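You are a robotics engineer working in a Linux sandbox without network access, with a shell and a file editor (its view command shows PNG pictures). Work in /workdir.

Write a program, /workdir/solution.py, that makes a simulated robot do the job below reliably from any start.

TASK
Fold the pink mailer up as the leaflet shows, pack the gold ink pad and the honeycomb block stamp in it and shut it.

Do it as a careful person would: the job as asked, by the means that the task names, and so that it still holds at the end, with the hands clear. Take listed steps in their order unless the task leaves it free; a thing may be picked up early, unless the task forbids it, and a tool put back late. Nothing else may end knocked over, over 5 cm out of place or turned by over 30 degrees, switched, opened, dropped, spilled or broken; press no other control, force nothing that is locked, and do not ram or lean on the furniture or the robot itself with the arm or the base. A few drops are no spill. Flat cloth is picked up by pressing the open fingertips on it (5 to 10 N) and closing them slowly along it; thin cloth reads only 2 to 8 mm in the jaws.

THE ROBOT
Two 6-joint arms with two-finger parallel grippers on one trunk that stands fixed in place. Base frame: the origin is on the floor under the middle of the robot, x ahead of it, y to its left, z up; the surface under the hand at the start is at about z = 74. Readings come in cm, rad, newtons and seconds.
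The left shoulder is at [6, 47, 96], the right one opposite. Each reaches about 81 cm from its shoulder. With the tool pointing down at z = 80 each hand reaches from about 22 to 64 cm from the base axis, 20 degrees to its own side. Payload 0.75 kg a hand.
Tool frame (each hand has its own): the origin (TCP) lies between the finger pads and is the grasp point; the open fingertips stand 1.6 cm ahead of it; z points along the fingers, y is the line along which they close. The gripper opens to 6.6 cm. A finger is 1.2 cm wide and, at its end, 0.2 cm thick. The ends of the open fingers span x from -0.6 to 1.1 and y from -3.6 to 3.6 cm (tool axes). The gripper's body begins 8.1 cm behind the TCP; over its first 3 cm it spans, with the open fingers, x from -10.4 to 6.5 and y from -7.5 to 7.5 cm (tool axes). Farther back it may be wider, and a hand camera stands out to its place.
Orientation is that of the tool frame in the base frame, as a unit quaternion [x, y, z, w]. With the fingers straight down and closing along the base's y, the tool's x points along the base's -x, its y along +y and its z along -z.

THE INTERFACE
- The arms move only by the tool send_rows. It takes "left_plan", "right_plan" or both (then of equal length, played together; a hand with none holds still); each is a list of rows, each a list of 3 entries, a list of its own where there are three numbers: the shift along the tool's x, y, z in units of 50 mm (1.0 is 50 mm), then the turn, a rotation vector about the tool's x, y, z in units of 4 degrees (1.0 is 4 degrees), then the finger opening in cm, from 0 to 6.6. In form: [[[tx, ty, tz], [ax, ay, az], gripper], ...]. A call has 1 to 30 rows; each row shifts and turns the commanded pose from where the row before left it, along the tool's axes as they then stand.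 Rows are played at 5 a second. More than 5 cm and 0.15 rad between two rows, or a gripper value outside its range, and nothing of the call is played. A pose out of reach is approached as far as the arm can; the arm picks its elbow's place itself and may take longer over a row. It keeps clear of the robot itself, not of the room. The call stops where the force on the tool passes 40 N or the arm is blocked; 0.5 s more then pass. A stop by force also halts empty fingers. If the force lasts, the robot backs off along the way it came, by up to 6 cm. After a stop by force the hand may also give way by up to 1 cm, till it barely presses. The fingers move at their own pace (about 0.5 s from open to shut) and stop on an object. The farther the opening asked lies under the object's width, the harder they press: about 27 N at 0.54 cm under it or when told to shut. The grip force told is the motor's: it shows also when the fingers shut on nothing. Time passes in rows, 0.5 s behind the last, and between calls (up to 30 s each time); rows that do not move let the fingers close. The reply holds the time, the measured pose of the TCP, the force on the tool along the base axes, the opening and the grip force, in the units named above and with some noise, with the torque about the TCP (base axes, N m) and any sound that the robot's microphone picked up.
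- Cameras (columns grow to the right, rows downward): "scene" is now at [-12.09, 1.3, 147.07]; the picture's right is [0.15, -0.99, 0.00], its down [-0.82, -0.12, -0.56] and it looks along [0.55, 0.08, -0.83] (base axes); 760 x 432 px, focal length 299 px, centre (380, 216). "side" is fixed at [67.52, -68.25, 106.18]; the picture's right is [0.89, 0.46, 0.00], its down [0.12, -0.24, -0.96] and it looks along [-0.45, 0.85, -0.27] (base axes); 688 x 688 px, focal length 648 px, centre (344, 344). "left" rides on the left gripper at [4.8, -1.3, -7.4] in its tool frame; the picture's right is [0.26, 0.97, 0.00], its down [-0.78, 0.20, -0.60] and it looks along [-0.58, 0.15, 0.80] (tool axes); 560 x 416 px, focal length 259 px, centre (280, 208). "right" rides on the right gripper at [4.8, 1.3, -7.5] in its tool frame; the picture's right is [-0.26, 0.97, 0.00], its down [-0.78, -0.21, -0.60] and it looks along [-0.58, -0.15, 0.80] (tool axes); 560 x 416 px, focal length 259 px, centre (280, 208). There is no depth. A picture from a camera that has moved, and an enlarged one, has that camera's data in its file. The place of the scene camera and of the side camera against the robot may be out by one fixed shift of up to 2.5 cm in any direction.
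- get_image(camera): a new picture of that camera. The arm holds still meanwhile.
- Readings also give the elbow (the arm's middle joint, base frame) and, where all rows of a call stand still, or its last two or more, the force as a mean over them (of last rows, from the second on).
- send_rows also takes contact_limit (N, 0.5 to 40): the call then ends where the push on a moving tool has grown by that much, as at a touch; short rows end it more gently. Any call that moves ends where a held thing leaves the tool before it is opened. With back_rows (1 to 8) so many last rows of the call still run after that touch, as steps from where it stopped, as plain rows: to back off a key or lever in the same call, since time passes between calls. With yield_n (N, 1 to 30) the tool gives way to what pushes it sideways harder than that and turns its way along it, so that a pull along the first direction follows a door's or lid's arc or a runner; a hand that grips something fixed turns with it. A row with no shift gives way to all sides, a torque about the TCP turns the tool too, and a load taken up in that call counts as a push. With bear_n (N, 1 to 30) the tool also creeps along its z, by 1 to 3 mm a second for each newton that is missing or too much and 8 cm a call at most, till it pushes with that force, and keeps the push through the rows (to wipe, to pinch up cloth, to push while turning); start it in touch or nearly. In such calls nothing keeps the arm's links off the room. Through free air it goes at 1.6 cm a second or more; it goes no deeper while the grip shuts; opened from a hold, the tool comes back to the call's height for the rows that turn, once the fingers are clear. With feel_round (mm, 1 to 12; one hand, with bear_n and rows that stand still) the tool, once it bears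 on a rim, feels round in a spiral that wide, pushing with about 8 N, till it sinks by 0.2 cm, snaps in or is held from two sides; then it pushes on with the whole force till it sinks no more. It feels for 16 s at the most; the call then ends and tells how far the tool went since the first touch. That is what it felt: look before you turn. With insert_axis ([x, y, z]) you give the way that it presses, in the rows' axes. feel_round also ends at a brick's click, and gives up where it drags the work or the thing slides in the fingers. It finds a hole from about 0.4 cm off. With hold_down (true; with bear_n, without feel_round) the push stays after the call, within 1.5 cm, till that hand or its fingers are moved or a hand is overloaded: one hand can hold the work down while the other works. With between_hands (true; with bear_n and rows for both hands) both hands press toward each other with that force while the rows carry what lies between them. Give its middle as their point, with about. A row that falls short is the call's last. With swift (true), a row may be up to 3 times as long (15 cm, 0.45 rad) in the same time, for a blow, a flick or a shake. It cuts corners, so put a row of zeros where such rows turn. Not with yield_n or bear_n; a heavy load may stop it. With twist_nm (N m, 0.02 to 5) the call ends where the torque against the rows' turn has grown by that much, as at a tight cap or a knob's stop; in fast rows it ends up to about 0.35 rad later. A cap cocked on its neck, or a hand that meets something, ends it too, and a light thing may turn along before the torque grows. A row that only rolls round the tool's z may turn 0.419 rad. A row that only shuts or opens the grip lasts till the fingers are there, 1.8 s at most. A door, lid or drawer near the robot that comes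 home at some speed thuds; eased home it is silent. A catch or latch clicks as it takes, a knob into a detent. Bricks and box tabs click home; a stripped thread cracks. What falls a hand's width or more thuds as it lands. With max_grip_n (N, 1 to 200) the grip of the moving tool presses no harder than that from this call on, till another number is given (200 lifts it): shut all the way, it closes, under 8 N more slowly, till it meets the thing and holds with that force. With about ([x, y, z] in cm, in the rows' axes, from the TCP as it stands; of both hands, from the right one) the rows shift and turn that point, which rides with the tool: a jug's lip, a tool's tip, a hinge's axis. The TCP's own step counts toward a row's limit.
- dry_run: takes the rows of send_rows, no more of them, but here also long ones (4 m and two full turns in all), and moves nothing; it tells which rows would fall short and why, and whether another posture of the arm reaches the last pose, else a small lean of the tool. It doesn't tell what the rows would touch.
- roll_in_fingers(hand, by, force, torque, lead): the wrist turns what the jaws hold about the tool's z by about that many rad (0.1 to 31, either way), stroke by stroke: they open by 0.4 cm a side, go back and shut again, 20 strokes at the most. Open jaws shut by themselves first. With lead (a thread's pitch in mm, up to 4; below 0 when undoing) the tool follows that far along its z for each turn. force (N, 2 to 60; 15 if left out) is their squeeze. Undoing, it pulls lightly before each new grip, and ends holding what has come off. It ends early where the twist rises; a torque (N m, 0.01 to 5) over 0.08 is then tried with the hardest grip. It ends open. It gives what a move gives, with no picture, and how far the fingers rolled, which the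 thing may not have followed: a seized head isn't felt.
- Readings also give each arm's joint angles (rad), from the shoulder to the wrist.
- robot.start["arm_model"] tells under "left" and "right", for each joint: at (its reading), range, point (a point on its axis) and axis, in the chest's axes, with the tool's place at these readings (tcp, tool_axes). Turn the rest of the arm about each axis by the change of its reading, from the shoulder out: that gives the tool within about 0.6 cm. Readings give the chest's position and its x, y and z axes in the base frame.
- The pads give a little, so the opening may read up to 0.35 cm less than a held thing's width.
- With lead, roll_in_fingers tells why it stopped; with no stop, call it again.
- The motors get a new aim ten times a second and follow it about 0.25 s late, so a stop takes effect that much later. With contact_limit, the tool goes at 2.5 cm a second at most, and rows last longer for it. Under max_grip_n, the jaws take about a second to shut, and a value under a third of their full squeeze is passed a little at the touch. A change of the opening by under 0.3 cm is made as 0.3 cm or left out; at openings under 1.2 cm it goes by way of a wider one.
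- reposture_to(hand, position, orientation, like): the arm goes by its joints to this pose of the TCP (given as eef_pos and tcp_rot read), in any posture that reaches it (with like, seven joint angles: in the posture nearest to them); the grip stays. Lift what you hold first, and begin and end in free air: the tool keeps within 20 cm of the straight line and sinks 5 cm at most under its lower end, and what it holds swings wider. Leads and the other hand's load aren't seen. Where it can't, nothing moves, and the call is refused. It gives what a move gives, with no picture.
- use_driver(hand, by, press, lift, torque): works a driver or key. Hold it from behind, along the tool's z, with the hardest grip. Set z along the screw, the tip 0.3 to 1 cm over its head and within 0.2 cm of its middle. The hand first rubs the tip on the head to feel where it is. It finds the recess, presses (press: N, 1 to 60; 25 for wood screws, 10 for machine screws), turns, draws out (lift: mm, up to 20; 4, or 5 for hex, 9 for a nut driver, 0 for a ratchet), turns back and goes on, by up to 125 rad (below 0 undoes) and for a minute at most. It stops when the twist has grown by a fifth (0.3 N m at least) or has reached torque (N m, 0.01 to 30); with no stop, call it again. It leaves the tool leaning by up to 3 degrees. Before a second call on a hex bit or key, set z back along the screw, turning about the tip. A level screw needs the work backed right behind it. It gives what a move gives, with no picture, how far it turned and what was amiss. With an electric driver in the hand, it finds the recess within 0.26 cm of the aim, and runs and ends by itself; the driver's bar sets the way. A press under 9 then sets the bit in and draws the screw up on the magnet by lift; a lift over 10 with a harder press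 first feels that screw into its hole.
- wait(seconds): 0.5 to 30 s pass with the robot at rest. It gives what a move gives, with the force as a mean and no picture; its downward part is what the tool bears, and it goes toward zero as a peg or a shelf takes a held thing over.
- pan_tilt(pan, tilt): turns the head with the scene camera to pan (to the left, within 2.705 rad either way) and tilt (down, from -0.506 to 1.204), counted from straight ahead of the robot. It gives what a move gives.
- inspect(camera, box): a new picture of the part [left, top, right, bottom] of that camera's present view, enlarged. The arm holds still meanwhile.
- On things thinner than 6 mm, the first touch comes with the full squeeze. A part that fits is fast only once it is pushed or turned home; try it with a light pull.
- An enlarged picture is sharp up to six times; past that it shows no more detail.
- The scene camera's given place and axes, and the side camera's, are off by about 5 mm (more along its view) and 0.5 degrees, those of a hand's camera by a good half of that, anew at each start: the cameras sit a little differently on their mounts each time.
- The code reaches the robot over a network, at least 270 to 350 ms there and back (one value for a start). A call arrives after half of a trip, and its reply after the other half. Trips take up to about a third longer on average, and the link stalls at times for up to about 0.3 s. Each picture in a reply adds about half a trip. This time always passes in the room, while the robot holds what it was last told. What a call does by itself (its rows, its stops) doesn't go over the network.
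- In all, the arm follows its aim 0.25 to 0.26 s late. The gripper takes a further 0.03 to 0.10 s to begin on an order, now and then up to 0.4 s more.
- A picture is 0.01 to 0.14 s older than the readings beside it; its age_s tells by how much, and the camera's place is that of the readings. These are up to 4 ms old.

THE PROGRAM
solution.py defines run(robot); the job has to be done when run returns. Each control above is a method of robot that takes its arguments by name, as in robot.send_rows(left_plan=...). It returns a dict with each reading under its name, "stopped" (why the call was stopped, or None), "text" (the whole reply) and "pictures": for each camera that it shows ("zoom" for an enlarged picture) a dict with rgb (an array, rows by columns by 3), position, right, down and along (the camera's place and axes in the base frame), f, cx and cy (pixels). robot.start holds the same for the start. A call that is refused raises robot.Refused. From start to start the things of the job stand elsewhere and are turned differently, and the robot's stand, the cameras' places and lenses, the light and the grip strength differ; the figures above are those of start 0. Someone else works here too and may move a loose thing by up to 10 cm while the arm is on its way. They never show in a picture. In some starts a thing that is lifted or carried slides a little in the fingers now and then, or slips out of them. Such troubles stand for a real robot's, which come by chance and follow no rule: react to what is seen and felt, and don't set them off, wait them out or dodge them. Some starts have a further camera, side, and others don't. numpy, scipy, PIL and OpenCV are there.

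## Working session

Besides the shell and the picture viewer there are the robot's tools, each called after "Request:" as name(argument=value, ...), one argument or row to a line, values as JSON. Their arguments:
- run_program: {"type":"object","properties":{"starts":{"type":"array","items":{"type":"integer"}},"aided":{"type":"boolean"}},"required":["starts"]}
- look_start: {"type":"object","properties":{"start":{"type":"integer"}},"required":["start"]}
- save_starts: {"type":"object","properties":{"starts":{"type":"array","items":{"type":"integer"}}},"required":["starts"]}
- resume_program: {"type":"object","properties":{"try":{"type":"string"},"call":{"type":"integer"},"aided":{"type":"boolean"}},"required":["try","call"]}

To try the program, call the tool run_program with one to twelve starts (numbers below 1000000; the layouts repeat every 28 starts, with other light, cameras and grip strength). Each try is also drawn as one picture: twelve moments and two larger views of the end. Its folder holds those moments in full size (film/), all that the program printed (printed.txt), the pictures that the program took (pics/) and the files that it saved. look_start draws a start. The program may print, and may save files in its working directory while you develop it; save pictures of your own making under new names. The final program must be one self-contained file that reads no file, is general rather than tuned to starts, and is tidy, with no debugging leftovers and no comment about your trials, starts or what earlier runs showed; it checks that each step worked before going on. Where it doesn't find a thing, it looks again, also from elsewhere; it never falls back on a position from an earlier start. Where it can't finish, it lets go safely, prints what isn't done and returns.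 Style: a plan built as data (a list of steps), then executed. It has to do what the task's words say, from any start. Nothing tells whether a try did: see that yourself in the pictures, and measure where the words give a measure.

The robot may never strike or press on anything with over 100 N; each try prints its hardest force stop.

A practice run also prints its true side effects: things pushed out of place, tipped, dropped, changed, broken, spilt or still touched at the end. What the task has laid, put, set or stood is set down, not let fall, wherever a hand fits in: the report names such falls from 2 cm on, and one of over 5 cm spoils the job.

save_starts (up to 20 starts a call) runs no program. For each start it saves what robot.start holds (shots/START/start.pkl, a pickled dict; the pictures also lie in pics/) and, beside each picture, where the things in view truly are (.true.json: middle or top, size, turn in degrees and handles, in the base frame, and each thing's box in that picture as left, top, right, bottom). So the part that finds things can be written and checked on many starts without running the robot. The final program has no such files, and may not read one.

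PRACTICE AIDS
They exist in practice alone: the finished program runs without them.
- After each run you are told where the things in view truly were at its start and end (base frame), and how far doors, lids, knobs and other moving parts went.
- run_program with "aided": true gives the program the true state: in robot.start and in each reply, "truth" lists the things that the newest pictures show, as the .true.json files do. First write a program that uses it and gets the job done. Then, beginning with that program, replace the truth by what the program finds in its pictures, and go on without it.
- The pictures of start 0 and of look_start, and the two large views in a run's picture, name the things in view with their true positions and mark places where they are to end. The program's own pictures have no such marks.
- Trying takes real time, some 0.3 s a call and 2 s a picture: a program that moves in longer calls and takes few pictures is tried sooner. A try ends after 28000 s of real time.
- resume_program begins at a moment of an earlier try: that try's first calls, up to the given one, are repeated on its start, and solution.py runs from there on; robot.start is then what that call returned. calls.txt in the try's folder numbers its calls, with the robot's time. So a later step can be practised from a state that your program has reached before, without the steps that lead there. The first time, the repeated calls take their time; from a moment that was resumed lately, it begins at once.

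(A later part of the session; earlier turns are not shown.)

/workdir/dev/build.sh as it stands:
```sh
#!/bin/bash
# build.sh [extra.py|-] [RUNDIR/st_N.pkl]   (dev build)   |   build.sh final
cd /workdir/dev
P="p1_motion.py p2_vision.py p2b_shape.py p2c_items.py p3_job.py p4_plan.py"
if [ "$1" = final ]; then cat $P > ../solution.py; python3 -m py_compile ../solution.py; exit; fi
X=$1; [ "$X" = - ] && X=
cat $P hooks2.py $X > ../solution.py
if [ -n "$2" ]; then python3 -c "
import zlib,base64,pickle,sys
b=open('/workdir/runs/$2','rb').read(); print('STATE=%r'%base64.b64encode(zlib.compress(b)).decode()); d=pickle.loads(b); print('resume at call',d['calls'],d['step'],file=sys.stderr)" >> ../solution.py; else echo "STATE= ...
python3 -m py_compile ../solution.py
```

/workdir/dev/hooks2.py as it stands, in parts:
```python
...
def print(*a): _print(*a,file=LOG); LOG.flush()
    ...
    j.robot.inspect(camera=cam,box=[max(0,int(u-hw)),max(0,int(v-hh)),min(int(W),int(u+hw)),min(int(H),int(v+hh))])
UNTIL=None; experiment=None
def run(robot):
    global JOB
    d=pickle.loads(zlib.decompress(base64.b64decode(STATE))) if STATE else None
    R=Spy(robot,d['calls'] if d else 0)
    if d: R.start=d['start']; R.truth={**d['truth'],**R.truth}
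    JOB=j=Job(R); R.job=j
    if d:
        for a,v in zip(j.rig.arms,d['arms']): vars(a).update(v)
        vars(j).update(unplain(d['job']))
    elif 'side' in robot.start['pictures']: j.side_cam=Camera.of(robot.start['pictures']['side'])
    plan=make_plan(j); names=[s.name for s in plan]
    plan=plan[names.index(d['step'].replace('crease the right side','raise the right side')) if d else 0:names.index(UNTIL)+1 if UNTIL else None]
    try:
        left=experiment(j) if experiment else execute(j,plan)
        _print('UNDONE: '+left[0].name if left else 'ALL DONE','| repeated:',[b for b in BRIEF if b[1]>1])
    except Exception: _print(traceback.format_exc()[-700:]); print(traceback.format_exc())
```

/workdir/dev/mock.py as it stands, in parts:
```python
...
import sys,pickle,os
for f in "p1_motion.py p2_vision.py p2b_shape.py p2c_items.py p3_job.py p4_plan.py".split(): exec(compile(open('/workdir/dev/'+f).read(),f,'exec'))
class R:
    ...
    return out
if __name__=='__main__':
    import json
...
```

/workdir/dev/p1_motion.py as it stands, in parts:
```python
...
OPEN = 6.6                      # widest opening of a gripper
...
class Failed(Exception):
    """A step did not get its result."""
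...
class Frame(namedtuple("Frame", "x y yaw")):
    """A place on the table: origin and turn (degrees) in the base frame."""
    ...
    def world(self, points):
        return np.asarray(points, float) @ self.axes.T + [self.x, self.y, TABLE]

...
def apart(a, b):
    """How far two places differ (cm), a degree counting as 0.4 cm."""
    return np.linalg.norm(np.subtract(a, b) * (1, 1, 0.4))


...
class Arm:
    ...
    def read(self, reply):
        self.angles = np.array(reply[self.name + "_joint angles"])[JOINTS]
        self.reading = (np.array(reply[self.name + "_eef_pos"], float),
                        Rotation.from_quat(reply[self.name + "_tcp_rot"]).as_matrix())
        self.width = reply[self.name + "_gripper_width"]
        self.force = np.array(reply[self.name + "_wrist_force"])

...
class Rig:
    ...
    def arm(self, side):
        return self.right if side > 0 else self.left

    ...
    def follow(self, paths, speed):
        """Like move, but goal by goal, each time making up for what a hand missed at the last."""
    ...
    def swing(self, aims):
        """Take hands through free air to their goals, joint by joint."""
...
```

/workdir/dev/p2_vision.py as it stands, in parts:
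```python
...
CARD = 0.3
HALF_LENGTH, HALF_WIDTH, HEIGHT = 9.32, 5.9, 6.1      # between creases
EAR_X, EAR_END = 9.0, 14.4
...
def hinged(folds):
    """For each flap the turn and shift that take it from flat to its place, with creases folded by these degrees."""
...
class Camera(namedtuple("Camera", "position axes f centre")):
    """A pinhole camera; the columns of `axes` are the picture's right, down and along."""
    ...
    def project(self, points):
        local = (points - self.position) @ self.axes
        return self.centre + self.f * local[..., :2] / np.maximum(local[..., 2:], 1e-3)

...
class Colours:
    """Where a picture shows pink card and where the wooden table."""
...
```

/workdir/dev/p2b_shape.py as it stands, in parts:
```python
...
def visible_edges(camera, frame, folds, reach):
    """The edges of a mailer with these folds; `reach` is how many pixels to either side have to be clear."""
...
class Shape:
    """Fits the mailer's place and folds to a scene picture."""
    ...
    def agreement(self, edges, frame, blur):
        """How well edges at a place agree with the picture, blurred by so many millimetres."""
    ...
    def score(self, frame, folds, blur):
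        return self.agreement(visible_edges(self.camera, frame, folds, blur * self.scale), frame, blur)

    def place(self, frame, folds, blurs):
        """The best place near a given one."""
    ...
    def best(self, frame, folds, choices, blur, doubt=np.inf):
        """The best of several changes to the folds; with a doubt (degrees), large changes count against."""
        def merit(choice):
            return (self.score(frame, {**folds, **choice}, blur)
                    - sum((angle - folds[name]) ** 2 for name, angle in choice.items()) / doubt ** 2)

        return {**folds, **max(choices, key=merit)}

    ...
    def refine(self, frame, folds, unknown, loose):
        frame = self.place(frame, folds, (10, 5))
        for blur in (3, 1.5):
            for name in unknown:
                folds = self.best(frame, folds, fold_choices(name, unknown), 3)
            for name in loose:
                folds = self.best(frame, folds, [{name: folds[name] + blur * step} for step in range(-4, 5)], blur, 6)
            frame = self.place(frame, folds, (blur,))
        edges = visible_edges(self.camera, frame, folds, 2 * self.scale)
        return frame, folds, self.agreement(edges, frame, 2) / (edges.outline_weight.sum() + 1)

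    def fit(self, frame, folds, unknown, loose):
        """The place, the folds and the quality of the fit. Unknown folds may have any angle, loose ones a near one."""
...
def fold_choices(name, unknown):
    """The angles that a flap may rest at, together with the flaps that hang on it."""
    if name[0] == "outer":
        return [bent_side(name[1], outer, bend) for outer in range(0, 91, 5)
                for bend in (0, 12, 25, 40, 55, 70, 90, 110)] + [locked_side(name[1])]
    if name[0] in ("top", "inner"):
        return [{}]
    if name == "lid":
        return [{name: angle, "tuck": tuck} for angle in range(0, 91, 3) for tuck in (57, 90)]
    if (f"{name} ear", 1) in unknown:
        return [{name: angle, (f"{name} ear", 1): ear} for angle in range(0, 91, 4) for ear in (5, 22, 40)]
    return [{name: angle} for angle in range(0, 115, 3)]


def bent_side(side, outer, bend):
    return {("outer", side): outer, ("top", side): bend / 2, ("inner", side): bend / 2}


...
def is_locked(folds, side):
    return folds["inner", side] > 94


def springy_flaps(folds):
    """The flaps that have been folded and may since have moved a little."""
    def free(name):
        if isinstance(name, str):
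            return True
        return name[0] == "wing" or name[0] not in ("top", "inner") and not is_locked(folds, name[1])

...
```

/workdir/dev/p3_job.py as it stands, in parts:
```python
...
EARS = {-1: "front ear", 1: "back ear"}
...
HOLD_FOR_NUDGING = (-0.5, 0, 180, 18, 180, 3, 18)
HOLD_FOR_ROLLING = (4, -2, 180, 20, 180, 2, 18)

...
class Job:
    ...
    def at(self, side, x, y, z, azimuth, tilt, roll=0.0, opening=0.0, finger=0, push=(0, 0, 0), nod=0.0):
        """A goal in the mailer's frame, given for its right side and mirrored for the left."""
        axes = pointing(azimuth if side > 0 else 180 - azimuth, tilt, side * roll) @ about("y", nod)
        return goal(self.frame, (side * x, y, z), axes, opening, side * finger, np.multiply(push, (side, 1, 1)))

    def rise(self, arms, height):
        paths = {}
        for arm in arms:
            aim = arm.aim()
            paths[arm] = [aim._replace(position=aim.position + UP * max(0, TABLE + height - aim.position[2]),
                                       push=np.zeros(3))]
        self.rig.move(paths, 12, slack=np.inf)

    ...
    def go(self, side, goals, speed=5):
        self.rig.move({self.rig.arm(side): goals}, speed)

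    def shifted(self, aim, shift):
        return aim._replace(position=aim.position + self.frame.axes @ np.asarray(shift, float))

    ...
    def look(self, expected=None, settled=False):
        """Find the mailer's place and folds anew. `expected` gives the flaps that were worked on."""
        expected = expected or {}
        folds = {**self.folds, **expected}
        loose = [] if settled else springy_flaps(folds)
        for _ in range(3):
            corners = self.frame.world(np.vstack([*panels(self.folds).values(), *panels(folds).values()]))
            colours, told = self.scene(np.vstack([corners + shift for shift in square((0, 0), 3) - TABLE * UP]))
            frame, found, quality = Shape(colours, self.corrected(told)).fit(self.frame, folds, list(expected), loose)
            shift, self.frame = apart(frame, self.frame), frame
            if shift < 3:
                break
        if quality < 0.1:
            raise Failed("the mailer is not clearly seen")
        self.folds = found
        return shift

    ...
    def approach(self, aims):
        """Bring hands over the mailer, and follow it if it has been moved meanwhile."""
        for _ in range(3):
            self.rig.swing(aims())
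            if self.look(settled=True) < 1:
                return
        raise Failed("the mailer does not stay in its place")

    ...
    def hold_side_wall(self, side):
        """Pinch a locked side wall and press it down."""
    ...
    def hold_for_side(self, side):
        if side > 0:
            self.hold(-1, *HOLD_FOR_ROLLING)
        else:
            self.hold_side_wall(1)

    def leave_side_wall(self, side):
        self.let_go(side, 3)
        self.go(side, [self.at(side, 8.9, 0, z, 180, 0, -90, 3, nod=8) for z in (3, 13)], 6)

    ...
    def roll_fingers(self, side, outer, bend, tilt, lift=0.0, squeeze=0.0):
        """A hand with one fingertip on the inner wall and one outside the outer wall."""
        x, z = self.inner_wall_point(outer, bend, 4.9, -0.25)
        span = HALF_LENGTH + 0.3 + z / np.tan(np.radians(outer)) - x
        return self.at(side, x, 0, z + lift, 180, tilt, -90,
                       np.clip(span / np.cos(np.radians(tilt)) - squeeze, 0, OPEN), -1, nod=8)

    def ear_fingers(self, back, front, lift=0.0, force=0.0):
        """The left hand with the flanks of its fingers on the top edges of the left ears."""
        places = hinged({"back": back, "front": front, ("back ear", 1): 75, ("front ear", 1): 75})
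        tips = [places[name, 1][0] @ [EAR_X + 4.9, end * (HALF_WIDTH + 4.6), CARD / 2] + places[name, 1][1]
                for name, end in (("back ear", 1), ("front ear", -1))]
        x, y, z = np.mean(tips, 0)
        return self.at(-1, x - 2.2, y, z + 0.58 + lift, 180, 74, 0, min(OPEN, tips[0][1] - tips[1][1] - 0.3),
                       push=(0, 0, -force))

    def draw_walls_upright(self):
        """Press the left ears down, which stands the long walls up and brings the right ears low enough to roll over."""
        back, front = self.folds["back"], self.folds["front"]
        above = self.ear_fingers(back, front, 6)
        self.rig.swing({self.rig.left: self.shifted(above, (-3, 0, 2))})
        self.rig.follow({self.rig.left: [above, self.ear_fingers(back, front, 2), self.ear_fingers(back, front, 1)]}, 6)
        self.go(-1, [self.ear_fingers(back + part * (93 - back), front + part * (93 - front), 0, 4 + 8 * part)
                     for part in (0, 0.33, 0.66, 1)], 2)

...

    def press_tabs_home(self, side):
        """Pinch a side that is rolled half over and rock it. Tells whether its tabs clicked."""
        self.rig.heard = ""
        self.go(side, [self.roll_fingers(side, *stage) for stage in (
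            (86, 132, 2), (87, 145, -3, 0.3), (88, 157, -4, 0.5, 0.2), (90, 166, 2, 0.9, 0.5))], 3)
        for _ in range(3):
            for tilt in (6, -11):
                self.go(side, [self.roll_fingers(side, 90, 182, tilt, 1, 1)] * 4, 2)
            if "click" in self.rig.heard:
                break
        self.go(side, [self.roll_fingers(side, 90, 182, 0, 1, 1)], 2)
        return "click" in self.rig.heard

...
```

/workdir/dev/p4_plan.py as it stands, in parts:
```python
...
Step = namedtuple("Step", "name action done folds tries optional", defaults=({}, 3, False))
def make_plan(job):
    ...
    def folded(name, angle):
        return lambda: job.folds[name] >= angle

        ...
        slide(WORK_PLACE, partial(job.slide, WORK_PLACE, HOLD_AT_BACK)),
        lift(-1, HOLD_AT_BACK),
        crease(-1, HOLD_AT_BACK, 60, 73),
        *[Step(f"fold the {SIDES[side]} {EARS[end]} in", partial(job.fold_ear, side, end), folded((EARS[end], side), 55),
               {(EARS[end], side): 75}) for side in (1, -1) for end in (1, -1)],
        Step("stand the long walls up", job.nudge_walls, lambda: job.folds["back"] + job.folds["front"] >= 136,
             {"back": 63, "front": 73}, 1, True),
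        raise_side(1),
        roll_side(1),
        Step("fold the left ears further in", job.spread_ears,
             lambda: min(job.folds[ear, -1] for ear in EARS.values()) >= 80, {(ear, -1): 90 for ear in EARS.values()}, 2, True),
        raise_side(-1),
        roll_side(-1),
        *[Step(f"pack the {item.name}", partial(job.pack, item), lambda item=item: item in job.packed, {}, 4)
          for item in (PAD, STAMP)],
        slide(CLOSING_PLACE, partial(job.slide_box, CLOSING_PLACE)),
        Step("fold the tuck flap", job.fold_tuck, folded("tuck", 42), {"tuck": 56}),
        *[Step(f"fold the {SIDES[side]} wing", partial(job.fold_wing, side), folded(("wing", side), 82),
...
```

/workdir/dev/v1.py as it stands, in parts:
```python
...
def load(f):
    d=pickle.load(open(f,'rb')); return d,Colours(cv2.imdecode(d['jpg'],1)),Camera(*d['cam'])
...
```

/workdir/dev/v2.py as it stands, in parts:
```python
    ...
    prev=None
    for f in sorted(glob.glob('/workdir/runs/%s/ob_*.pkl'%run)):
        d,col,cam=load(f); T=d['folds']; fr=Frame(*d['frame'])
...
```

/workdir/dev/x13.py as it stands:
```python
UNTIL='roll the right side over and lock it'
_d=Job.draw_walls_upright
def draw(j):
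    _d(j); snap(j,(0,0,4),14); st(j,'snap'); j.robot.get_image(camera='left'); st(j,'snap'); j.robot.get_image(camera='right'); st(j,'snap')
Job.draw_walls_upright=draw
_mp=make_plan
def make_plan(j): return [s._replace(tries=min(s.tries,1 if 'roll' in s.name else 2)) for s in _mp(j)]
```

View /workdir/dev/m1.png

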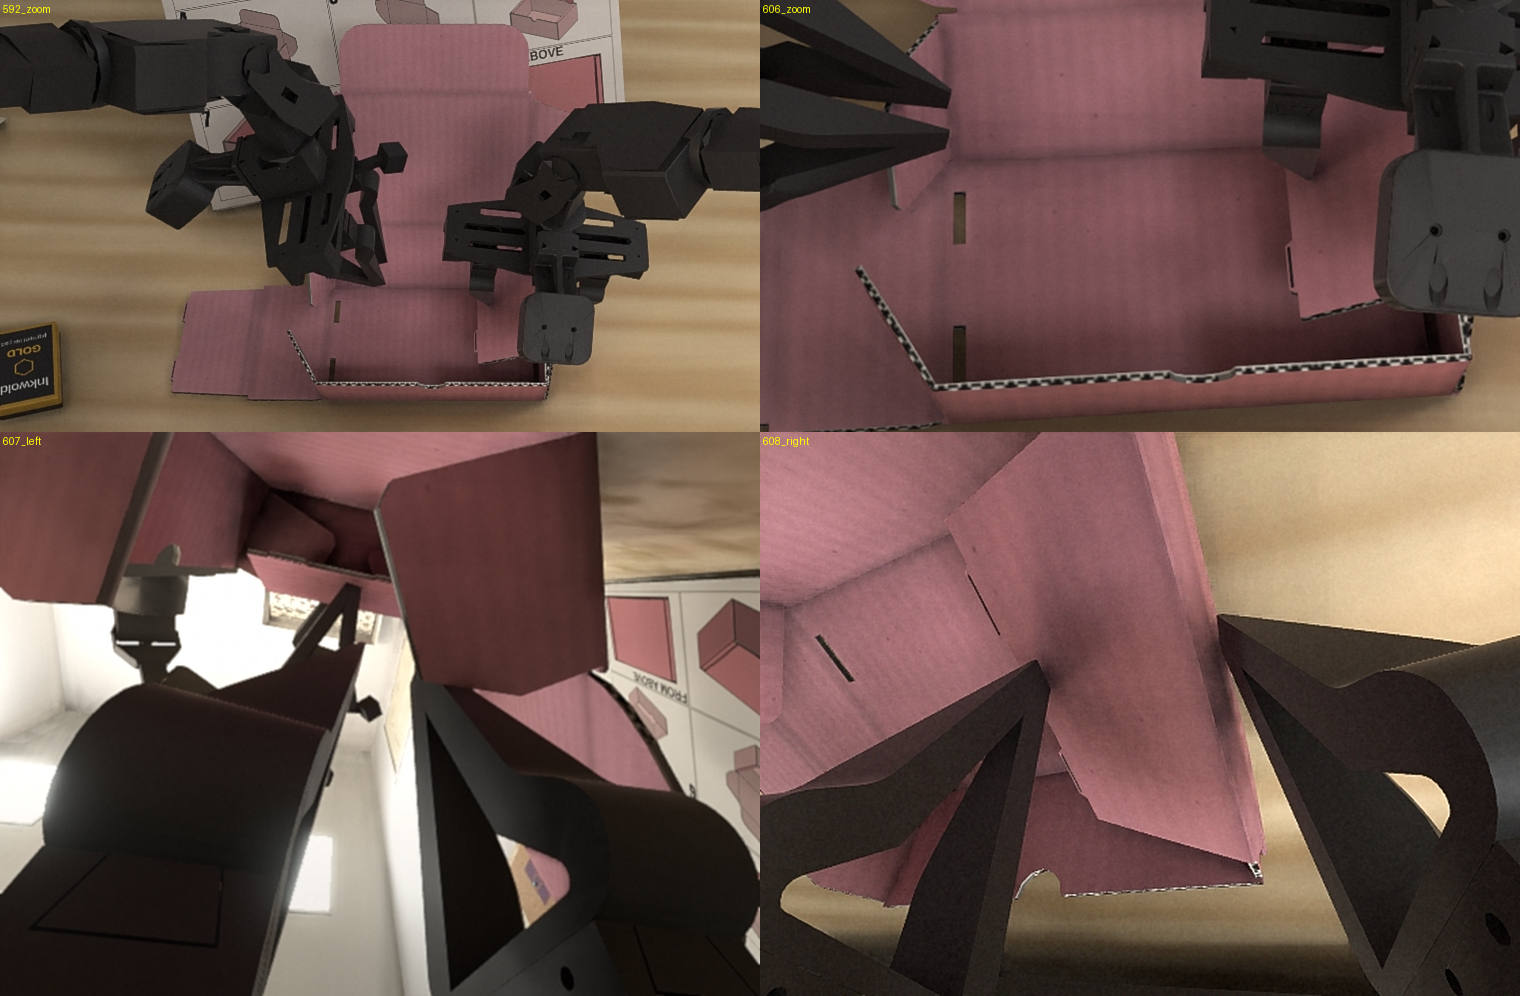

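```bash
cd /workdir/dev; python3 - <<'E'
s=open('p3_job.py').read()
a=s.index("    def ear_fingers(self"); b=s.index("    def press_tabs_home(")
s=s[:a]+'''    def curl_side(self, side):
        """Take a raised side between the fingers and bend it until its inner wall dips into the box."""
        outer, bend = self.folds["outer", side], self.folds["top", side] + self.folds["inner", side]
        first = self.roll_fingers(side, outer - 10, max(bend - 15, 10), 8, 0, -0.8)
        self.rig.swing({self.rig.arm(side): self.shifted(first, (4.5 * side, 0, 5))})
        self.go(side, [self.shifted(first, (3 * side, 0, 0)), first], 6)
        self.go(side, [self.roll_fingers(side, stage, max(bend + (stage - outer) / 2, least), tilt, 0, -0.8)
                       for stage, least, tilt in ((55, 15, 10), (72, 22, 15), (86, 35, 18), (87, 55, 18), (87, 75, 18),
                                                  (86, 95, 15), (86, 112, 12))], 4)
        self.go(side, [self.roll_fingers(side, 86, 125, 10)], 3)

    def uncurl_side(self, side):
        self.go(side, [self.roll_fingers(side, outer, bend, 8, lift, -1)
                       for outer, bend, lift in ((86, 120, 0), (75, 100, 0), (60, 80, 0), (45, 60, 1), (45, 50, 5))], 5)

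    def bend_side(self, side):
        self.hold_for_side(side)
        self.curl_side(side)
        self.uncurl_side(side)

    def ear_fingers(self, back, front, lift=0.0, force=0.0):
        """The left hand with the flanks of its fingers on the top edges of the left ears."""
        places = hinged({"back": back, "front": front, **{(ear, 1): self.folds[ear, -1] for ear in EARS.values()}})
        tips = np.array([places[ear, 1][0] @ [EAR_X + 4.5, end * (HALF_WIDTH + 4.85), CARD / 2] + places[ear, 1][1]
                         for end, ear in EARS.items()])
        return self.at(-1, tips[:, 0].min() - 2.6, tips[:, 1].mean() + 0.04 * (front - back), tips[:, 2].max() + 0.58 + lift,
                       180, 74, 0, min(OPEN, np.ptp(tips[:, 1])), push=(0, 0, -force))

    def draw_walls_upright(self):
        """Press the left ears down, which stands the long walls up and brings the right ears low enough to roll over."""
        back, front = self.folds["back"], self.folds["front"]
        above = self.ear_fingers(back, front, 6)
        self.approach(lambda: {self.rig.left: self.shifted(self.ear_fingers(back, front, 6), (-3, 0, 2))})
        self.rig.follow({self.rig.left: [self.ear_fingers(back, front, lift) for lift in (6, 2, 1)]}, 6)
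        self.go(-1, [self.ear_fingers(back, front, 0, 4)]
                + [self.ear_fingers(angle, angle, 0, 8) for angle in np.linspace(max(back, front), 94, 4)], 2)
        self.look({"back": 88, "front": 88}, settled=True)
        if min(self.folds["back"], self.folds["front"]) < 82:
            self.release_walls()
            raise Failed("the long walls do not stand upright")

    def release_walls(self):
        self.go(-1, [self.ear_fingers(88, 88, 3)])
        self.rise([self.rig.left], 14)

    def roll_side(self, side):
        """Roll a raised side over its ears until the tabs click into the bottom."""
        if side > 0:
            self.draw_walls_upright()
        else:
            self.hold_side_wall(1)
        self.curl_side(side)
        if self.press_tabs_home(side):
            self.leave_side_wall(side)
        else:
            self.uncurl_side(side)
        if side > 0:
            self.release_walls()
        else:
            self.leave_side_wall(1)

'''+s[b:]
s=s.replace("        above = self.ear_fingers(back, front, 6)\n","")
s=s.replace("HOLD_FOR_ROLLING = (4, -2, 180, 20, 180, 2, 18)","HOLD_FOR_ROLLING = (3.2, -2, 180, 18, 180, 2, 18)")
open('p3_job.py','w').write(s)
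s=open('p4_plan.py').read()
s=s.replace('''        roll_side(1),
''','''        Step("bend the right side over", partial(job.bend_side, 1), folded(("inner", 1), 20), bent_side(1, 47, 60)),
        roll_side(1),
''')
open('p4_plan.py','w').write(s)
s=open('hooks2.py').read()
s=s.replace("names.index(d['step']","names.index(FROM or d['step']").replace("UNTIL=None;","UNTIL=FROM=None;")
open('hooks2.py','w').write(s)
E
sed -i "1s/.*/UNTIL='roll the right side over and lock it'; FROM='bend the right side over'/" x13.py
sed -i "s/; j.robot.get_image(camera='right'); st(j,'snap')//" x13.py
python3 mock.py 1 | cut -c1-300; ./build.sh x13.py 058_start3/st_521.pkl
```

```text
0 (0, 0, 0) []
1 (2, 0, 5) []
2 (-2, 0, -5) []
3 (2, 2, -5) ['shut the lid: the right hand cannot reach [43.  0. 97.]']
4 (-2, -2, 5) []
5 (0, 2, 5) []
6 (0, -2, -5) []resume at call 521 roll the right side over and lock it
```

Request:
resume_program(
  try="058_start3",
  call=521,
  aided=true,
)

```text
start 3: the program ran to its end; ended at 850 s after 40 calls; force stops 0; side effects: none; picture: runs/062_start3/film.png
truly, at the start (base frame, cm): pink mailer middle [29.5, 0.7, 74.1], turned -120.0 degrees; gold ink pad middle [39.5, 32.0, 74.9], turned 152.0 degrees; pink mailer inside top [29.8, 0.5, 74.3], turned -120.0 degrees; honeycomb block stamp middle [36.8, -35.5, 74.9], turned -96.0 degrees; pink mailer right lid wing middle [39.8, -17.2, 74.1], turned to 0.0 degrees (shut 90.0, open 0.0); pink mailer right back ear middle [31.4, -13.8, 74.1], turned to 0.0 degrees (shut 90.0, open 0.0); pink mailer lid middle [44.9, -8.1, 74.1], turned to -0.0 degrees (shut 90.0, open 0.0); pink mailer left front ear middle [27.6, 15.2, 74.1], turned to -0.0 degrees (shut 90.0, open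 0.0); pink mailer left outer wall middle [35.6, 11.5, 74.1], turned to -0.0 degrees (shut 90.0, open 0.0); pink mailer left wall top middle [37.3, 14.4, 74.1], turned to 0.0 degrees (shut 90.0, open 0.0); pink mailer back wall middle [37.3, -3.7, 74.1], turned to -0.0 degrees (shut 90.0, open 0.0); pink mailer left inner wall middle [39.0, 17.3, 74.1], turned to 0.0 degrees (shut 90.0, open 0.0); pink mailer tuck flap middle [52.2, -12.3, 74.1], turned to -0.0 degrees (shut 90.0, open 0.0); pink mailer right outer wall middle [23.3, -10.1, 74.1], turned to -0.0 degrees (shut 90.0, open 0.0); pink mailer right wall top middle [21.7, -13.0, 74.1], turned to 0.0 degrees (shut 90.0, open 0.0); pink mailer right inner wall middle [20.0, -15.9, 74.1], turned to 0.0 degrees (shut 90.0, open 0.0)
truly, at the end (base frame, cm): pink mailer middle [39.2, 2.5, 74.1], turned -91.0 degrees; gold ink pad middle [35.9, 36.7, 74.9], turned 105.0 degrees; pink mailer inside top [39.6, 2.5, 74.3], turned -91.0 degrees; honeycomb block stamp middle [36.8, -35.5, 74.9], turned -96.0 degrees; pink mailer left inner wall middle [39.5, 21.6, 74.2], turned to -0.0 degrees (shut 90.0, open 0.0); pink mailer left wall top middle [39.5, 18.3, 74.2], turned to -0.0 degrees (shut 90.0, open 0.0); pink mailer left front ear middle [35.0, 12.7, 77.6], turned to 64.2 degrees (shut 90.0, open 0.0); pink mailer right inner wall middle [39.0, -11.0, 81.5], turned to 42.2 degrees (shut 90.0, open 0.0); pink mailer left outer wall middle [39.4, 14.9, 74.2], turned to 0.4 degrees (shut 90.0, open 0.0); pink mailer right wall top middle [39.0, -11.7, 78.4], turned to 24.3 degrees (shut 90.0, open 0.0); pink mailer left lid wing middle [49.9, 12.8, 85.2], turned to 0.0 degrees (shut 90.0, open 0.0); pink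 mailer left back ear middle [44.2, 12.5, 77.8], turned to 66.4 degrees (shut 90.0, open 0.0); pink mailer right front ear middle [34.9, -7.1, 77.6], turned to 74.0 degrees (shut 90.0, open 0.0); pink mailer right outer wall middle [39.1, -9.2, 76.1], turned to 39.7 degrees (shut 90.0, open 0.0); pink mailer right lid wing middle [49.7, -8.1, 85.1], turned to -4.1 degrees (shut 90.0, open 0.0); napkin middle [58.0, 56.1, 76.7], its own corners [[47.9, 66.7, 78.5], [51.7, 53.0, 74.0], [67.2, 46.6, 74.8], [73.1, 54.7, 75.5]], 23% lying open
truly, parts that move: pink mailer right lid wing turns from 90 (shut) to 0 (open) degrees: 0 at the start, -4.1 to 0 on the way, -4.1 at the end; pink mailer right back ear turns from 90 (shut) to 0 (open) degrees: 0 at the start, 0 to 90.2 on the way, 72.7 at the end; pink mailer lid turns from 90 (shut) to 0 (open) degrees: -0 at the start, -0.8 to -0 on the way, -0.3 at the end; pink mailer left front ear turns from 90 (shut) to 0 (open) degrees: -0 at the start, -0 to 78.2 on the way, 64.2 at the end; pink mailer left outer wall turns from 90 (shut) to 0 (open) degrees: -0 at the start, -0 to 0.4 on the way, 0.4 at the end; pink mailer left wall top turns from 90 (shut) to 0 (open) degrees: 0 at the start, 0 to 0 on the way, -0 at the end; pink mailer back wall turns from 90 (shut) to 0 (open) degrees: -0 at the start, -0 to 87 on the way, 67.4 at the end; pink mailer left inner wall turns from 90 (shut) to 0 (open) degrees: 0 at the start, 0 to 0 on the way, -0 at the end
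UNDONE: roll the right side over and lock it | repeated: []
```

```bash
cd /workdir/dev; ./s.sh 062_start3 521 | cut -c1-170
```

```text
STEP 521 bend the right side over
LOOK 524 q0.31 [39.4 2.4 -90.7] err [0 0 0.2]
526 hold | Rbe=73 Lfe=77 B=61 Rout=41 F=71 Lbe=73 Rfe=74 | 39.4 2.3 74.1 -91 t0 l[-3.7 -2.6 0.4] e[-0.5 -0.6 -0.1] F[-2 -1 23] w1.99
LOOK 527 q0.25 [39.4 2.4 -90.7] err [0 0 0.2]
531 curl_side | Rtop=16 Rin=5 | 39.4 2.3 74.1 -91 t0 r[20.2 0.1 6.9] e[0.1 0.1 0.2] F[5 -3 1] w2.62
533 curl_side | Rwing=-4 Rbe=89 Rout=87 Rtop=41 Rin=61 F=69 Rfe=88 | 39.4 2.2 74.1 -91 t0 r[7.4 0.3 5.3] e[-0.2 0.3 0.6] F[5 -4 3] w6.50
535 curl_side | Rout=89 Rtop=30 Rin=84 Rfe=90 | 39.4 2.2 74.1 -90 t0 r[7.1 0.3 4.7] e[-0.2 0.3 0.8] F[7 -5 7] w5.16
537 uncurl_side | Rout=48 Rtop=24 Rin=42 Rfe=74 | 39.4 2.2 74.1 -90 t0 r[17.2 -0.2 14.3] e[0.2 -0.1 -0.3] F[-1 0 -5] w6.43
LOOK 542 q0.27 [39.1 2.8 -90.9] err [0 0 0] Rout=45 Rtop=35 Rin=35
STEP 542 roll the right side over and lock it
LOOK 545 q0.26 [39.2 2.8 -90.9] err [0 0 0.2]
547 draw_walls_upright | Rbe=73 | 39.2 2.6 74.1 -91 t0 l[-7.3 1.3 13.3] e[-0.1 0.1 0.2] F[-3 -5 3] w6.58
549 draw_walls_upright | | 39.2 2.6 74.1 -91 t0 l[-7.1 1.3 9.5] e[0.1 0.2 0.5] F[-3 -5 3] w6.58
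551 draw_walls_upright | | 39.2 2.6 74.1 -91 t0 l[-7 1.1 8.2] e[0.2 0.1 0.4] F[-2 -4 4] w6.58
553 draw_walls_upright | Rbe=82 B=87 F=80 | 39.2 2.5 74.1 -91 t0 l[-7.1 0.5 6.3] e[0.1 0.4 1] F[-7 -9 24] w2.23
LOOK 554 q-0.01 [39.4 2.7 -90.6] err [0.2 0 0.8] B=60 F=72 MIS Rbe 70/82 B 60/87
Could not roll the right side over and lock it: the mailer is not clearly seen
556 back_off | Rbe=73 Lfe=64 B=67 F=75 Lbe=66 | 39.2 2.5 74.1 -91 t0 l[-15.9 0.1 8.4] e[0 -0.2 -0.3] F[2 5 -7] w3.24
LOOK 561 q0.25 [39.3 2.6 -90.8] err [0.1 -0.1 0.4] Rout=40 Rtop=35 Rin=35 B=66 F=76
NOT DONE roll the right side over and lock it
```

```bash
cd /workdir/dev; cat v4.py | head -30; ls ../runs/062_start3/pics; python3 - <<'E'
import pickle,cv2
d=pickle.load(open('/workdir/runs/062_start3/ob_0554.pkl','rb')); im=cv2.imdecode(d['jpg'],1); cv2.imwrite('m1.png',im[...,::-1]); print(d['prior'])
E
```

```text
import sys,glob,pickle,time
for f in ('p1_motion.py','p2_vision.py','p2b_shape.py','p2c_items.py'): exec(open(f).read())
from PIL import Image
ims=[]
for f in sorted(glob.glob('/workdir/runs/057_*/it_*near1.pkl')+glob.glob('/workdir/runs/057_start16/it_*hand1.pkl')):
    d=pickle.load(open(f,'rb')); rgb=cv2.imdecode(d['jpg'],1); cam=Camera(*d['cam']); T=d['items'][STAMP.name]
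    F=Frame(T['centre'][0]+d['tied'][0],T['centre'][1]+d['tied'][1],T['yaw'])
    x,y=np.meshgrid(np.arange(-3.5,3.5,0.02),np.arange(-4.5,4.5,0.02)); P=F.world(np.stack([x,y,0*x+1.9],-1))
    im=cv2.remap(rgb,np.float32(cam.project(P)-0.5),None,cv2.INTER_CUBIC)
    for k in range(-3,4): im[:6,175+50*k]=255;
    for k in range(-4,5): im[225+50*k,:6]=255
    ims.append(im)
Image.fromarray(np.hstack(ims)).save('/tmp/m.png')
575_zoom.json
575_zoom.png
578_zoom.json
578_zoom.png
581_zoom.json
581_zoom.png
596_zoom.json
596_zoom.png
600_zoom.json
600_zoom.png
609_zoom.json
609_zoom.png
616_zoom.json
616_zoom.png
((np.float64(39.150376837516916), np.float64(2.8158915820313926), np.float64(-90.89758680223957)), {'back': 88, 'front': 88, 'lid': 0.0, 'tuck': 0.0, ('back ear', -1): 75.0, ('front ear', -1): 79.5, ('wing', -1): 0.0, ('outer', -1): 0.0, ('top', -1): 0.0, ('inner', -1): 0.0, ('back ear', 1): 70.5, ('front ear', 1): 73.5, ('wing', 1): 0.0, ('outer', 1): 45.0, ('top', 1): 35.0, ('inner', 1): 35.0}, ['back', 'front'], [])
```

View /workdir/dev/m1.png

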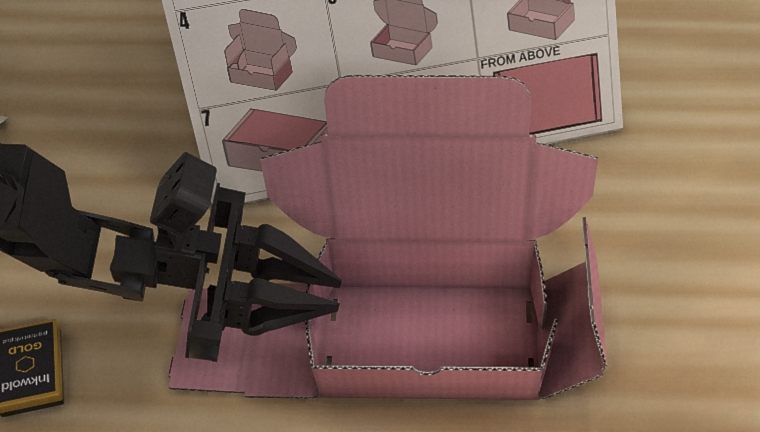

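```bash
cd /workdir/dev; cat > v5.py <<'E'
import sys,glob,pickle,time
for f in ('p1_motion.py','p2_vision.py','p2b_shape.py','p2c_items.py'): exec(open('/workdir/dev/'+f).read())
np.set_printoptions(precision=1,suppress=True,linewidth=200)
def load(f):
    d=pickle.load(open('/workdir/runs/'+f,'rb')); rgb=cv2.imdecode(d['jpg'],1); return d,rgb,Shape(Colours(rgb),Camera(*d['cam']))
def draw(rgb,S,frame,folds,out='/workdir/dev/m1.png'):
    im=cv2.resize(rgb,None,fx=2,fy=2,interpolation=cv2.INTER_CUBIC); e=visible_edges(S.camera,frame,folds,2*S.scale)
    for P,c in ((e.outline,(0,255,0)),(e.cuts,(0,0,255))):
        for p in S.camera.project(frame.world(P)): cv2.circle(im,tuple(np.int32(2*p)),2,c,-1)
    cv2.imwrite(out,im[...,::-1])
E
python3 - <<'E'
exec(open('/workdir/dev/v5.py').read())
d,rgb,S=load('062_start3/ob_0554.pkl'); fr,fo,un,lo=d['prior']; fr=Frame(*fr)
print(S.scale,[ (b,round(S.score(fr,{**fo,'back':b},3))) for b in range(57,95,3)]); print([ (b,round(S.score(fr,{**fo,'back':87,'front':b},3))) for b in range(66,95,3)])
print(S.place(fr,fo,(10,5)))
draw(rgb,S,fr,{**fo,'back':87,'front':80})
E
```

```text
1.1156666666666666 [(57, -109), (60, -108), (63, -104), (66, -103), (69, -102), (72, -108), (75, -106), (78, -99), (81, -80), (84, -40), (87, -48), (90, -89), (93, -98)]
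[(66, -56), (69, -55), (72, -53), (75, -52), (78, -47), (81, -20), (84, -21), (87, -46), (90, -49), (93, -51)]
Frame(x=np.float64(39.39971228054804), y=np.float64(2.5581256646504182), yaw=np.float64(-90.58280245081306))
```

View /workdir/dev/m1.png

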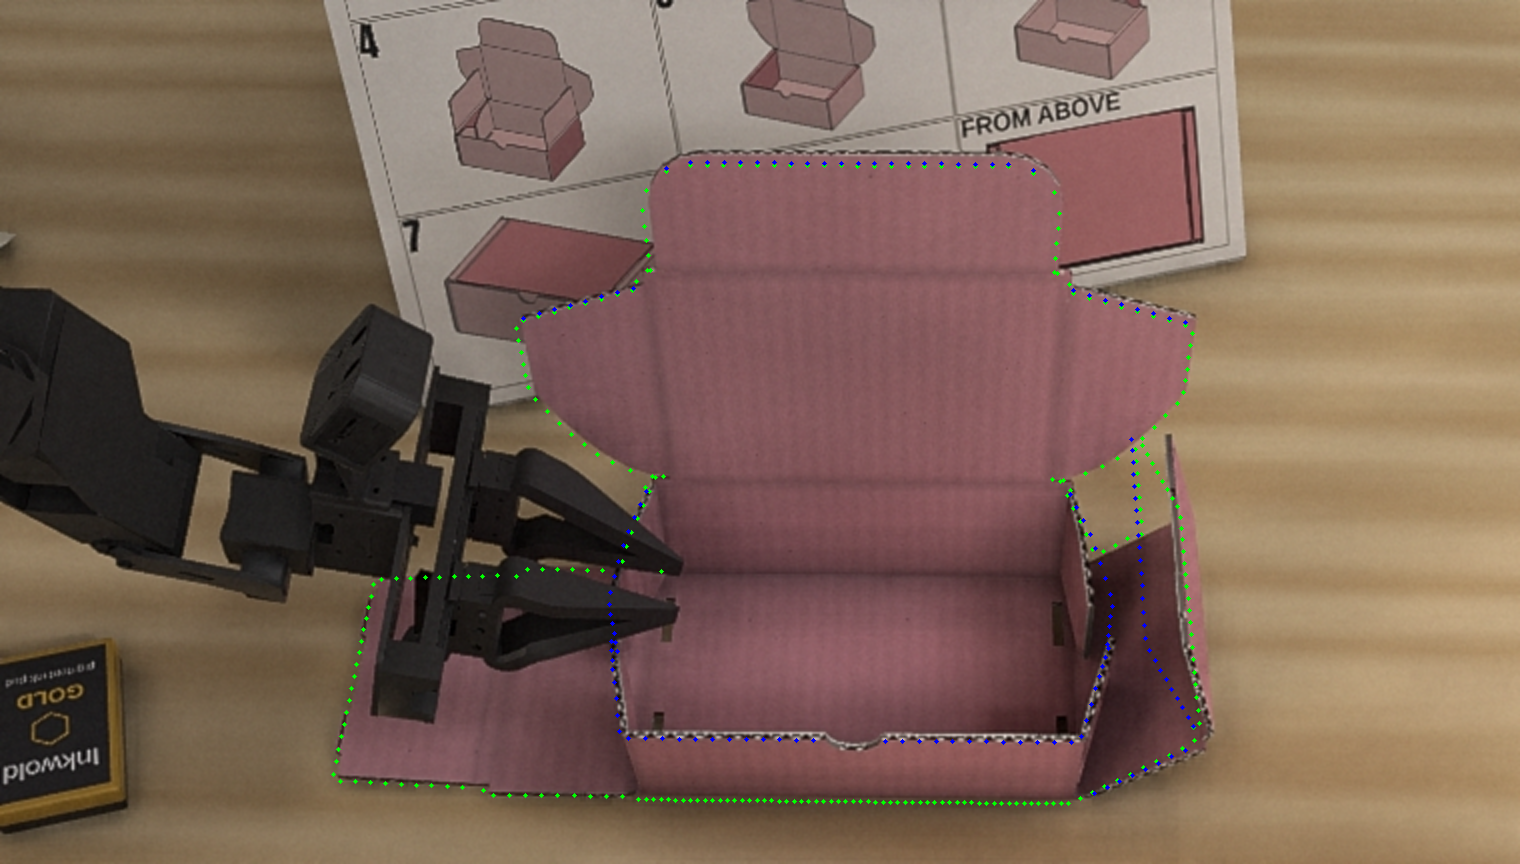

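```bash
cd /workdir/dev; grep -n "class Colours" -A28 p2_vision.py; python3 - <<'E'
exec(open('/workdir/dev/v5.py').read())
d,rgb,S=load('062_start3/ob_0554.pkl'); fr,fo,un,lo=d['prior']; fr=Frame(*fr)
cv2.imwrite('m1.png',np.hstack([np.uint8(S.votes*127+127),np.uint8(np.clip(S.dashes*127+127,0,255))]))
for b in (84,85,85.5,86,87):
    e=visible_edges(S.camera,fr,{**fo,'back':b,'front':82},3*S.scale); print(b,round(S.agreement(e,fr,3)),round(S.agreement(e._replace(cut_weight=0*e.cut_weight),fr,3)),round(e.outline_weight.sum()),round(e.cut_weight.sum()))
E
```

```text
123:class Colours:
124-    """Where a picture shows pink card and where the wooden table."""
125-
126-    def __init__(self, rgb):
127-        self.rgb = rgb
128-        smooth = cv2.GaussianBlur(rgb.astype(np.float32), (0, 0), 0.8) + 4
129-        red, blue = np.log(smooth[..., 0] / smooth[..., 1]), np.log(smooth[..., 2] / smooth[..., 1])
130-        self.light = smooth.mean(-1)
131-        self.pink = (red + blue > 0.2) & (red > 0.18) & (self.light > 45)
132-        self.wood = (red + blue < 0.05) & (red - blue > 0.25) & (self.light > 40)
133-        self.pinkness = smooth @ np.float32([1, -2, 1])
134-        self.table_light = np.median(self.light[self.wood]) if self.wood.any() else 120
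135-
136-    def within(self, pixels, margin):
137-        return ((pixels > margin) & (pixels < np.array(self.rgb.shape[1::-1]) - margin)).all(-1)
138-
139-
140-def sample(image, pixels):
141-    return map_coordinates(image.astype(np.float32, copy=False), [pixels[..., 1] - 0.5, pixels[..., 0] - 0.5], order=1)
142-
143-
144-# Points of the blank's rim (its frame), where each was seen, and the direction across the rim in the picture.
145-Sighting = namedtuple("Sighting", "points pixels across")
146-
147-
148-def sight_rim(colours, camera, frame, reach):
149-    """Find the flat blank's rim within `reach` pixels of where the camera should show it."""
150-    def shown(points):
151-        return camera.project(frame.world(lifted(points, CARD)))
84 -9 -3 198 110
85 19 19 198 110
85.5 26 24 197 110
86 16 18 196 111
87 -17 -4 195 111
```

View /workdir/dev/m1.png

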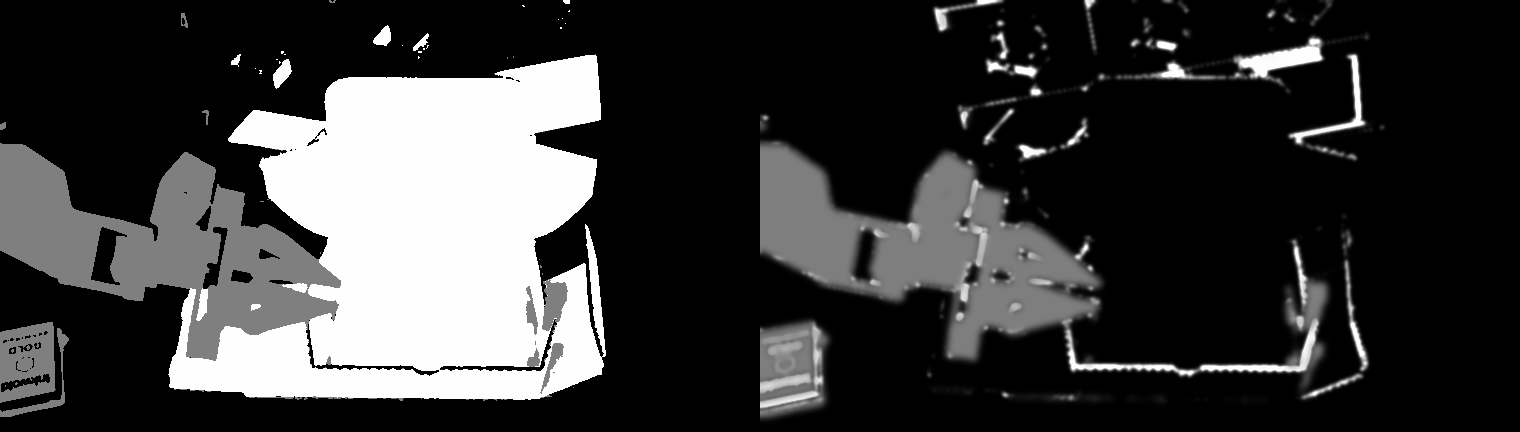

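```bash
cd /workdir/dev; cp p2b_shape.py p2b_shape.bak; cat > v6.py <<'E'
# v6.py 'glob' : refit saved looks, report errors against truth
exec(open('/workdir/dev/v5.py').read())
from multiprocessing import Pool
N=lambda k:{'front':'F','back':'B'}.get(k,k) if isinstance(k,str) else 'LR'[k[1]>0]+k[0].replace('back ear','be').replace('front ear','fe').replace('outer','out').replace('inner','in')
def one(f):
    f=f[len('/workdir/runs/'):]; d,rgb,S=load(f)
    if 'prior' not in d: return None
    fr,fo,un,lo=d['prior']; t=time.time(); frame,folds,q=S.fit(Frame(*fr),fo,un,lo); t=time.time()-t
    e=np.subtract(frame,d['frame']); T=d['folds']; E={k:folds[k]-T[k] for k in d['fresh'] if (k in un or k in lo) and k[0] not in('top','inner')}
    for s in (1,-1):
        if ('outer',s) in E and ('top',s) in d['fresh'] and ('inner',s) in d['fresh']: E['bend',s]=folds['top',s]+folds['inner',s]-T['top',s]-T['inner',s]
    return f,q,e,E,t,T
if __name__=='__main__':
    fs=sorted(f for g in sys.argv[1].split(',') for f in glob.glob('/workdir/runs/'+g+'/ob_*.pkl'))
    R=[r for r in Pool(8).map(one,fs) if r]
    for f,q,e,E,t,T in R:
        bad=' '.join('%s %+d'%(N(k),v) for k,v in E.items() if abs(v)>(12 if k[0]=='bend' else 7))
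        if bad or q<.15 or apart(e,0*e)>.5: print(f[:-4],'q%.2f'%q,e,bad)
    print(len(R),'looks; q min/median',min(r[1] for r in R).round(2),np.median([r[1] for r in R]).round(2),'frame rms',np.sqrt(np.mean([r[2]**2 for r in R],0)).round(2).tolist(),'time %.1f'%np.mean([r[4] for r in R]))
    K={}
    for r in R:
        for k,v in r[3].items(): K.setdefault(N(k),[]).append(v)
    print(' '.join('%s %+.1f/%.1f'%(k,np.median(v),np.median(np.abs(v))) for k,v in K.items()))
E
nproc; OMP_NUM_THREADS=1 python3 v6.py '058*,059*,061*,062*'
```

```text
2
058_start19/ob_0543 q0.16 [-0.1  0.1 -0.1] Rout +29 Rbend +57
058_start19/ob_0560 q0.11 [-0.1  0.1  0.2] 
058_start19/ob_0573 q0.09 [-0.1  0.2 -0.1] 
058_start3/ob_0536 q0.15 [0.1 0.2 0.1] Rbe -8 Rfe -10 Rbend +20
058_start3/ob_0572 q-0.52 [-3.1  2.3 -5.4] Lfe +18 Lbe +14 F -76 Rout +27
059_start3/ob_0535 q0.22 [ 0.1 -0.   0.7] Rout +88 Rbend +31
061_start3/ob_0538 q0.21 [ 0.  -0.   0.6] Rbe -16 Rfe -15 Lfe +9
062_start3/ob_0554 q-0.01 [ 0.2 -0.   0.8] 
66 looks; q min/median -0.52 0.27 frame rms [0.38, 0.29, 0.73] time 3.8
Rbe -0.5/0.6 Rfe +1.1/1.2 Lbe +0.1/0.7 Lfe +1.8/1.8 Rout +0.0/1.5 Rbend +3.6/3.6 B -2.5/2.5 F +1.1/1.3 Lout +0.0/0.0 Lbend +0.0/0.0
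```

```bash
cd /workdir/dev; python3 - <<'E'
s=open('p2b_shape.py').read()
s=s.replace('''            for name in loose:
                folds = self.best(frame, folds, [{name: folds[name] + blur * step} for step in range(-4, 5)], blur, 6)
''','''            for name in springy_flaps(folds):
                if name in loose or name in unknown:
                    folds = self.best(frame, folds, near_choices(name, folds, blur), blur, 6)
''')
s=s.replace('''        return [{name: angle, (f"{name} ear", 1): ear} for angle in range(0, 91, 4) for ear in (5, 22, 40)]
    return [{name: angle} for angle in range(0, 115, 3)]
''','''        return [{name: angle, (f"{name} ear", 1): ear} for angle in np.arange(0, 91, 4 * fineness(name)) for ear in (5, 22, 40)]
    return [{name: angle} for angle in np.arange(0, 115, 3 * fineness(name))]


def near_choices(name, folds, step):
    """Small changes of a fold. The two creases at the top of a side wall bend together."""
    names = [name, ("inner", name[1])] if name[0] == "top" else [name]
    return [{each: folds[each] + change * step * fineness(name) for each in names} for change in range(-4, 5)]


def fineness(name):
    """How much finer than usual a fold's angle has to be sought, because a long flap hangs on it."""
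    return {"back": 0.4, "lid": 0.5}.get(name, 1.0)
''')
s=s.replace('''        return name[0] == "wing" or name[0] not in ("top", "inner") and not is_locked(folds, name[1])''','''        return name[0] == "wing" or name[0] != "inner" and not is_locked(folds, name[1])''')
open('p2b_shape.py','w').write(s)
E
sed -i 's/Pool(8)/Pool(2)/' v6.py; OMP_NUM_THREADS=1 python3 v6.py '058*,059*,061*,062*'
```

```text
058_start19/ob_0543 q0.16 [-0.   0.1 -0. ] Rout +29 Rbend +57
058_start19/ob_0560 q0.12 [-0.1  0.1  0.2] 
058_start3/ob_0536 q0.14 [0.1 0.2 0.1] Rfe -10 Rbe -11 Rbend +20
058_start3/ob_0572 q-0.55 [-3.1  2.3 -5.4] Rout +27 F -76 Lfe +24 Lbe +17
059_start3/ob_0535 q0.22 [ 0.1 -0.   0.7] Rout +88 Rbend +31
061_start3/ob_0538 q0.22 [ 0.1 -0.   0.6] Lfe +9 Rfe -13 Rbe -16
062_start3/ob_0554 q0.09 [ 0.2 -0.   0.7] 
66 looks; q min/median -0.55 0.27 frame rms [0.38, 0.28, 0.72] time 1.0
Rbe -0.5/0.6 Rfe +1.1/1.2 Lbe +0.2/0.7 Lfe +2.0/2.0 Rout -0.1/2.4 Rbend +3.6/3.6 B -1.9/1.9 F +1.1/1.3 Lout +0.0/0.0 Lbend +0.0/0.0
```

```bash
cd /workdir/dev; python3 - <<'E'
s=open('p3_job.py').read()
s=s.replace('''        self.go(-1, [self.ear_fingers(back, front, 0, 4)]
                + [self.ear_fingers(angle, angle, 0, 8) for angle in np.linspace(max(back, front), 94, 4)], 2)
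        self.look({"back": 88, "front": 88}, settled=True)
''','''        path = [self.ear_fingers(angle, angle, 0, 8) for angle in np.linspace(max(back, front), 94, 4)]
        self.go(-1, [self.ear_fingers(back, front, 0, 4), *path, path[-1]._replace(opening=0.8)], 2)
        self.look({"back": 88, "front": 88})
''')
s=s.replace("if quality < 0.1:","if quality < 0.03:")
open('p3_job.py','w').write(s)
E
cat > x13.py <<'E'
UNTIL='roll the left side over and lock it'
_mp=make_plan
def make_plan(j): return [s._replace(tries=min(s.tries,1 if 'roll' in s.name else 2)) for s in _mp(j)]
E
./build.sh x13.py 062_start3/st_542.pkl
```

```text
resume at call 542 roll the right side over and lock it
```

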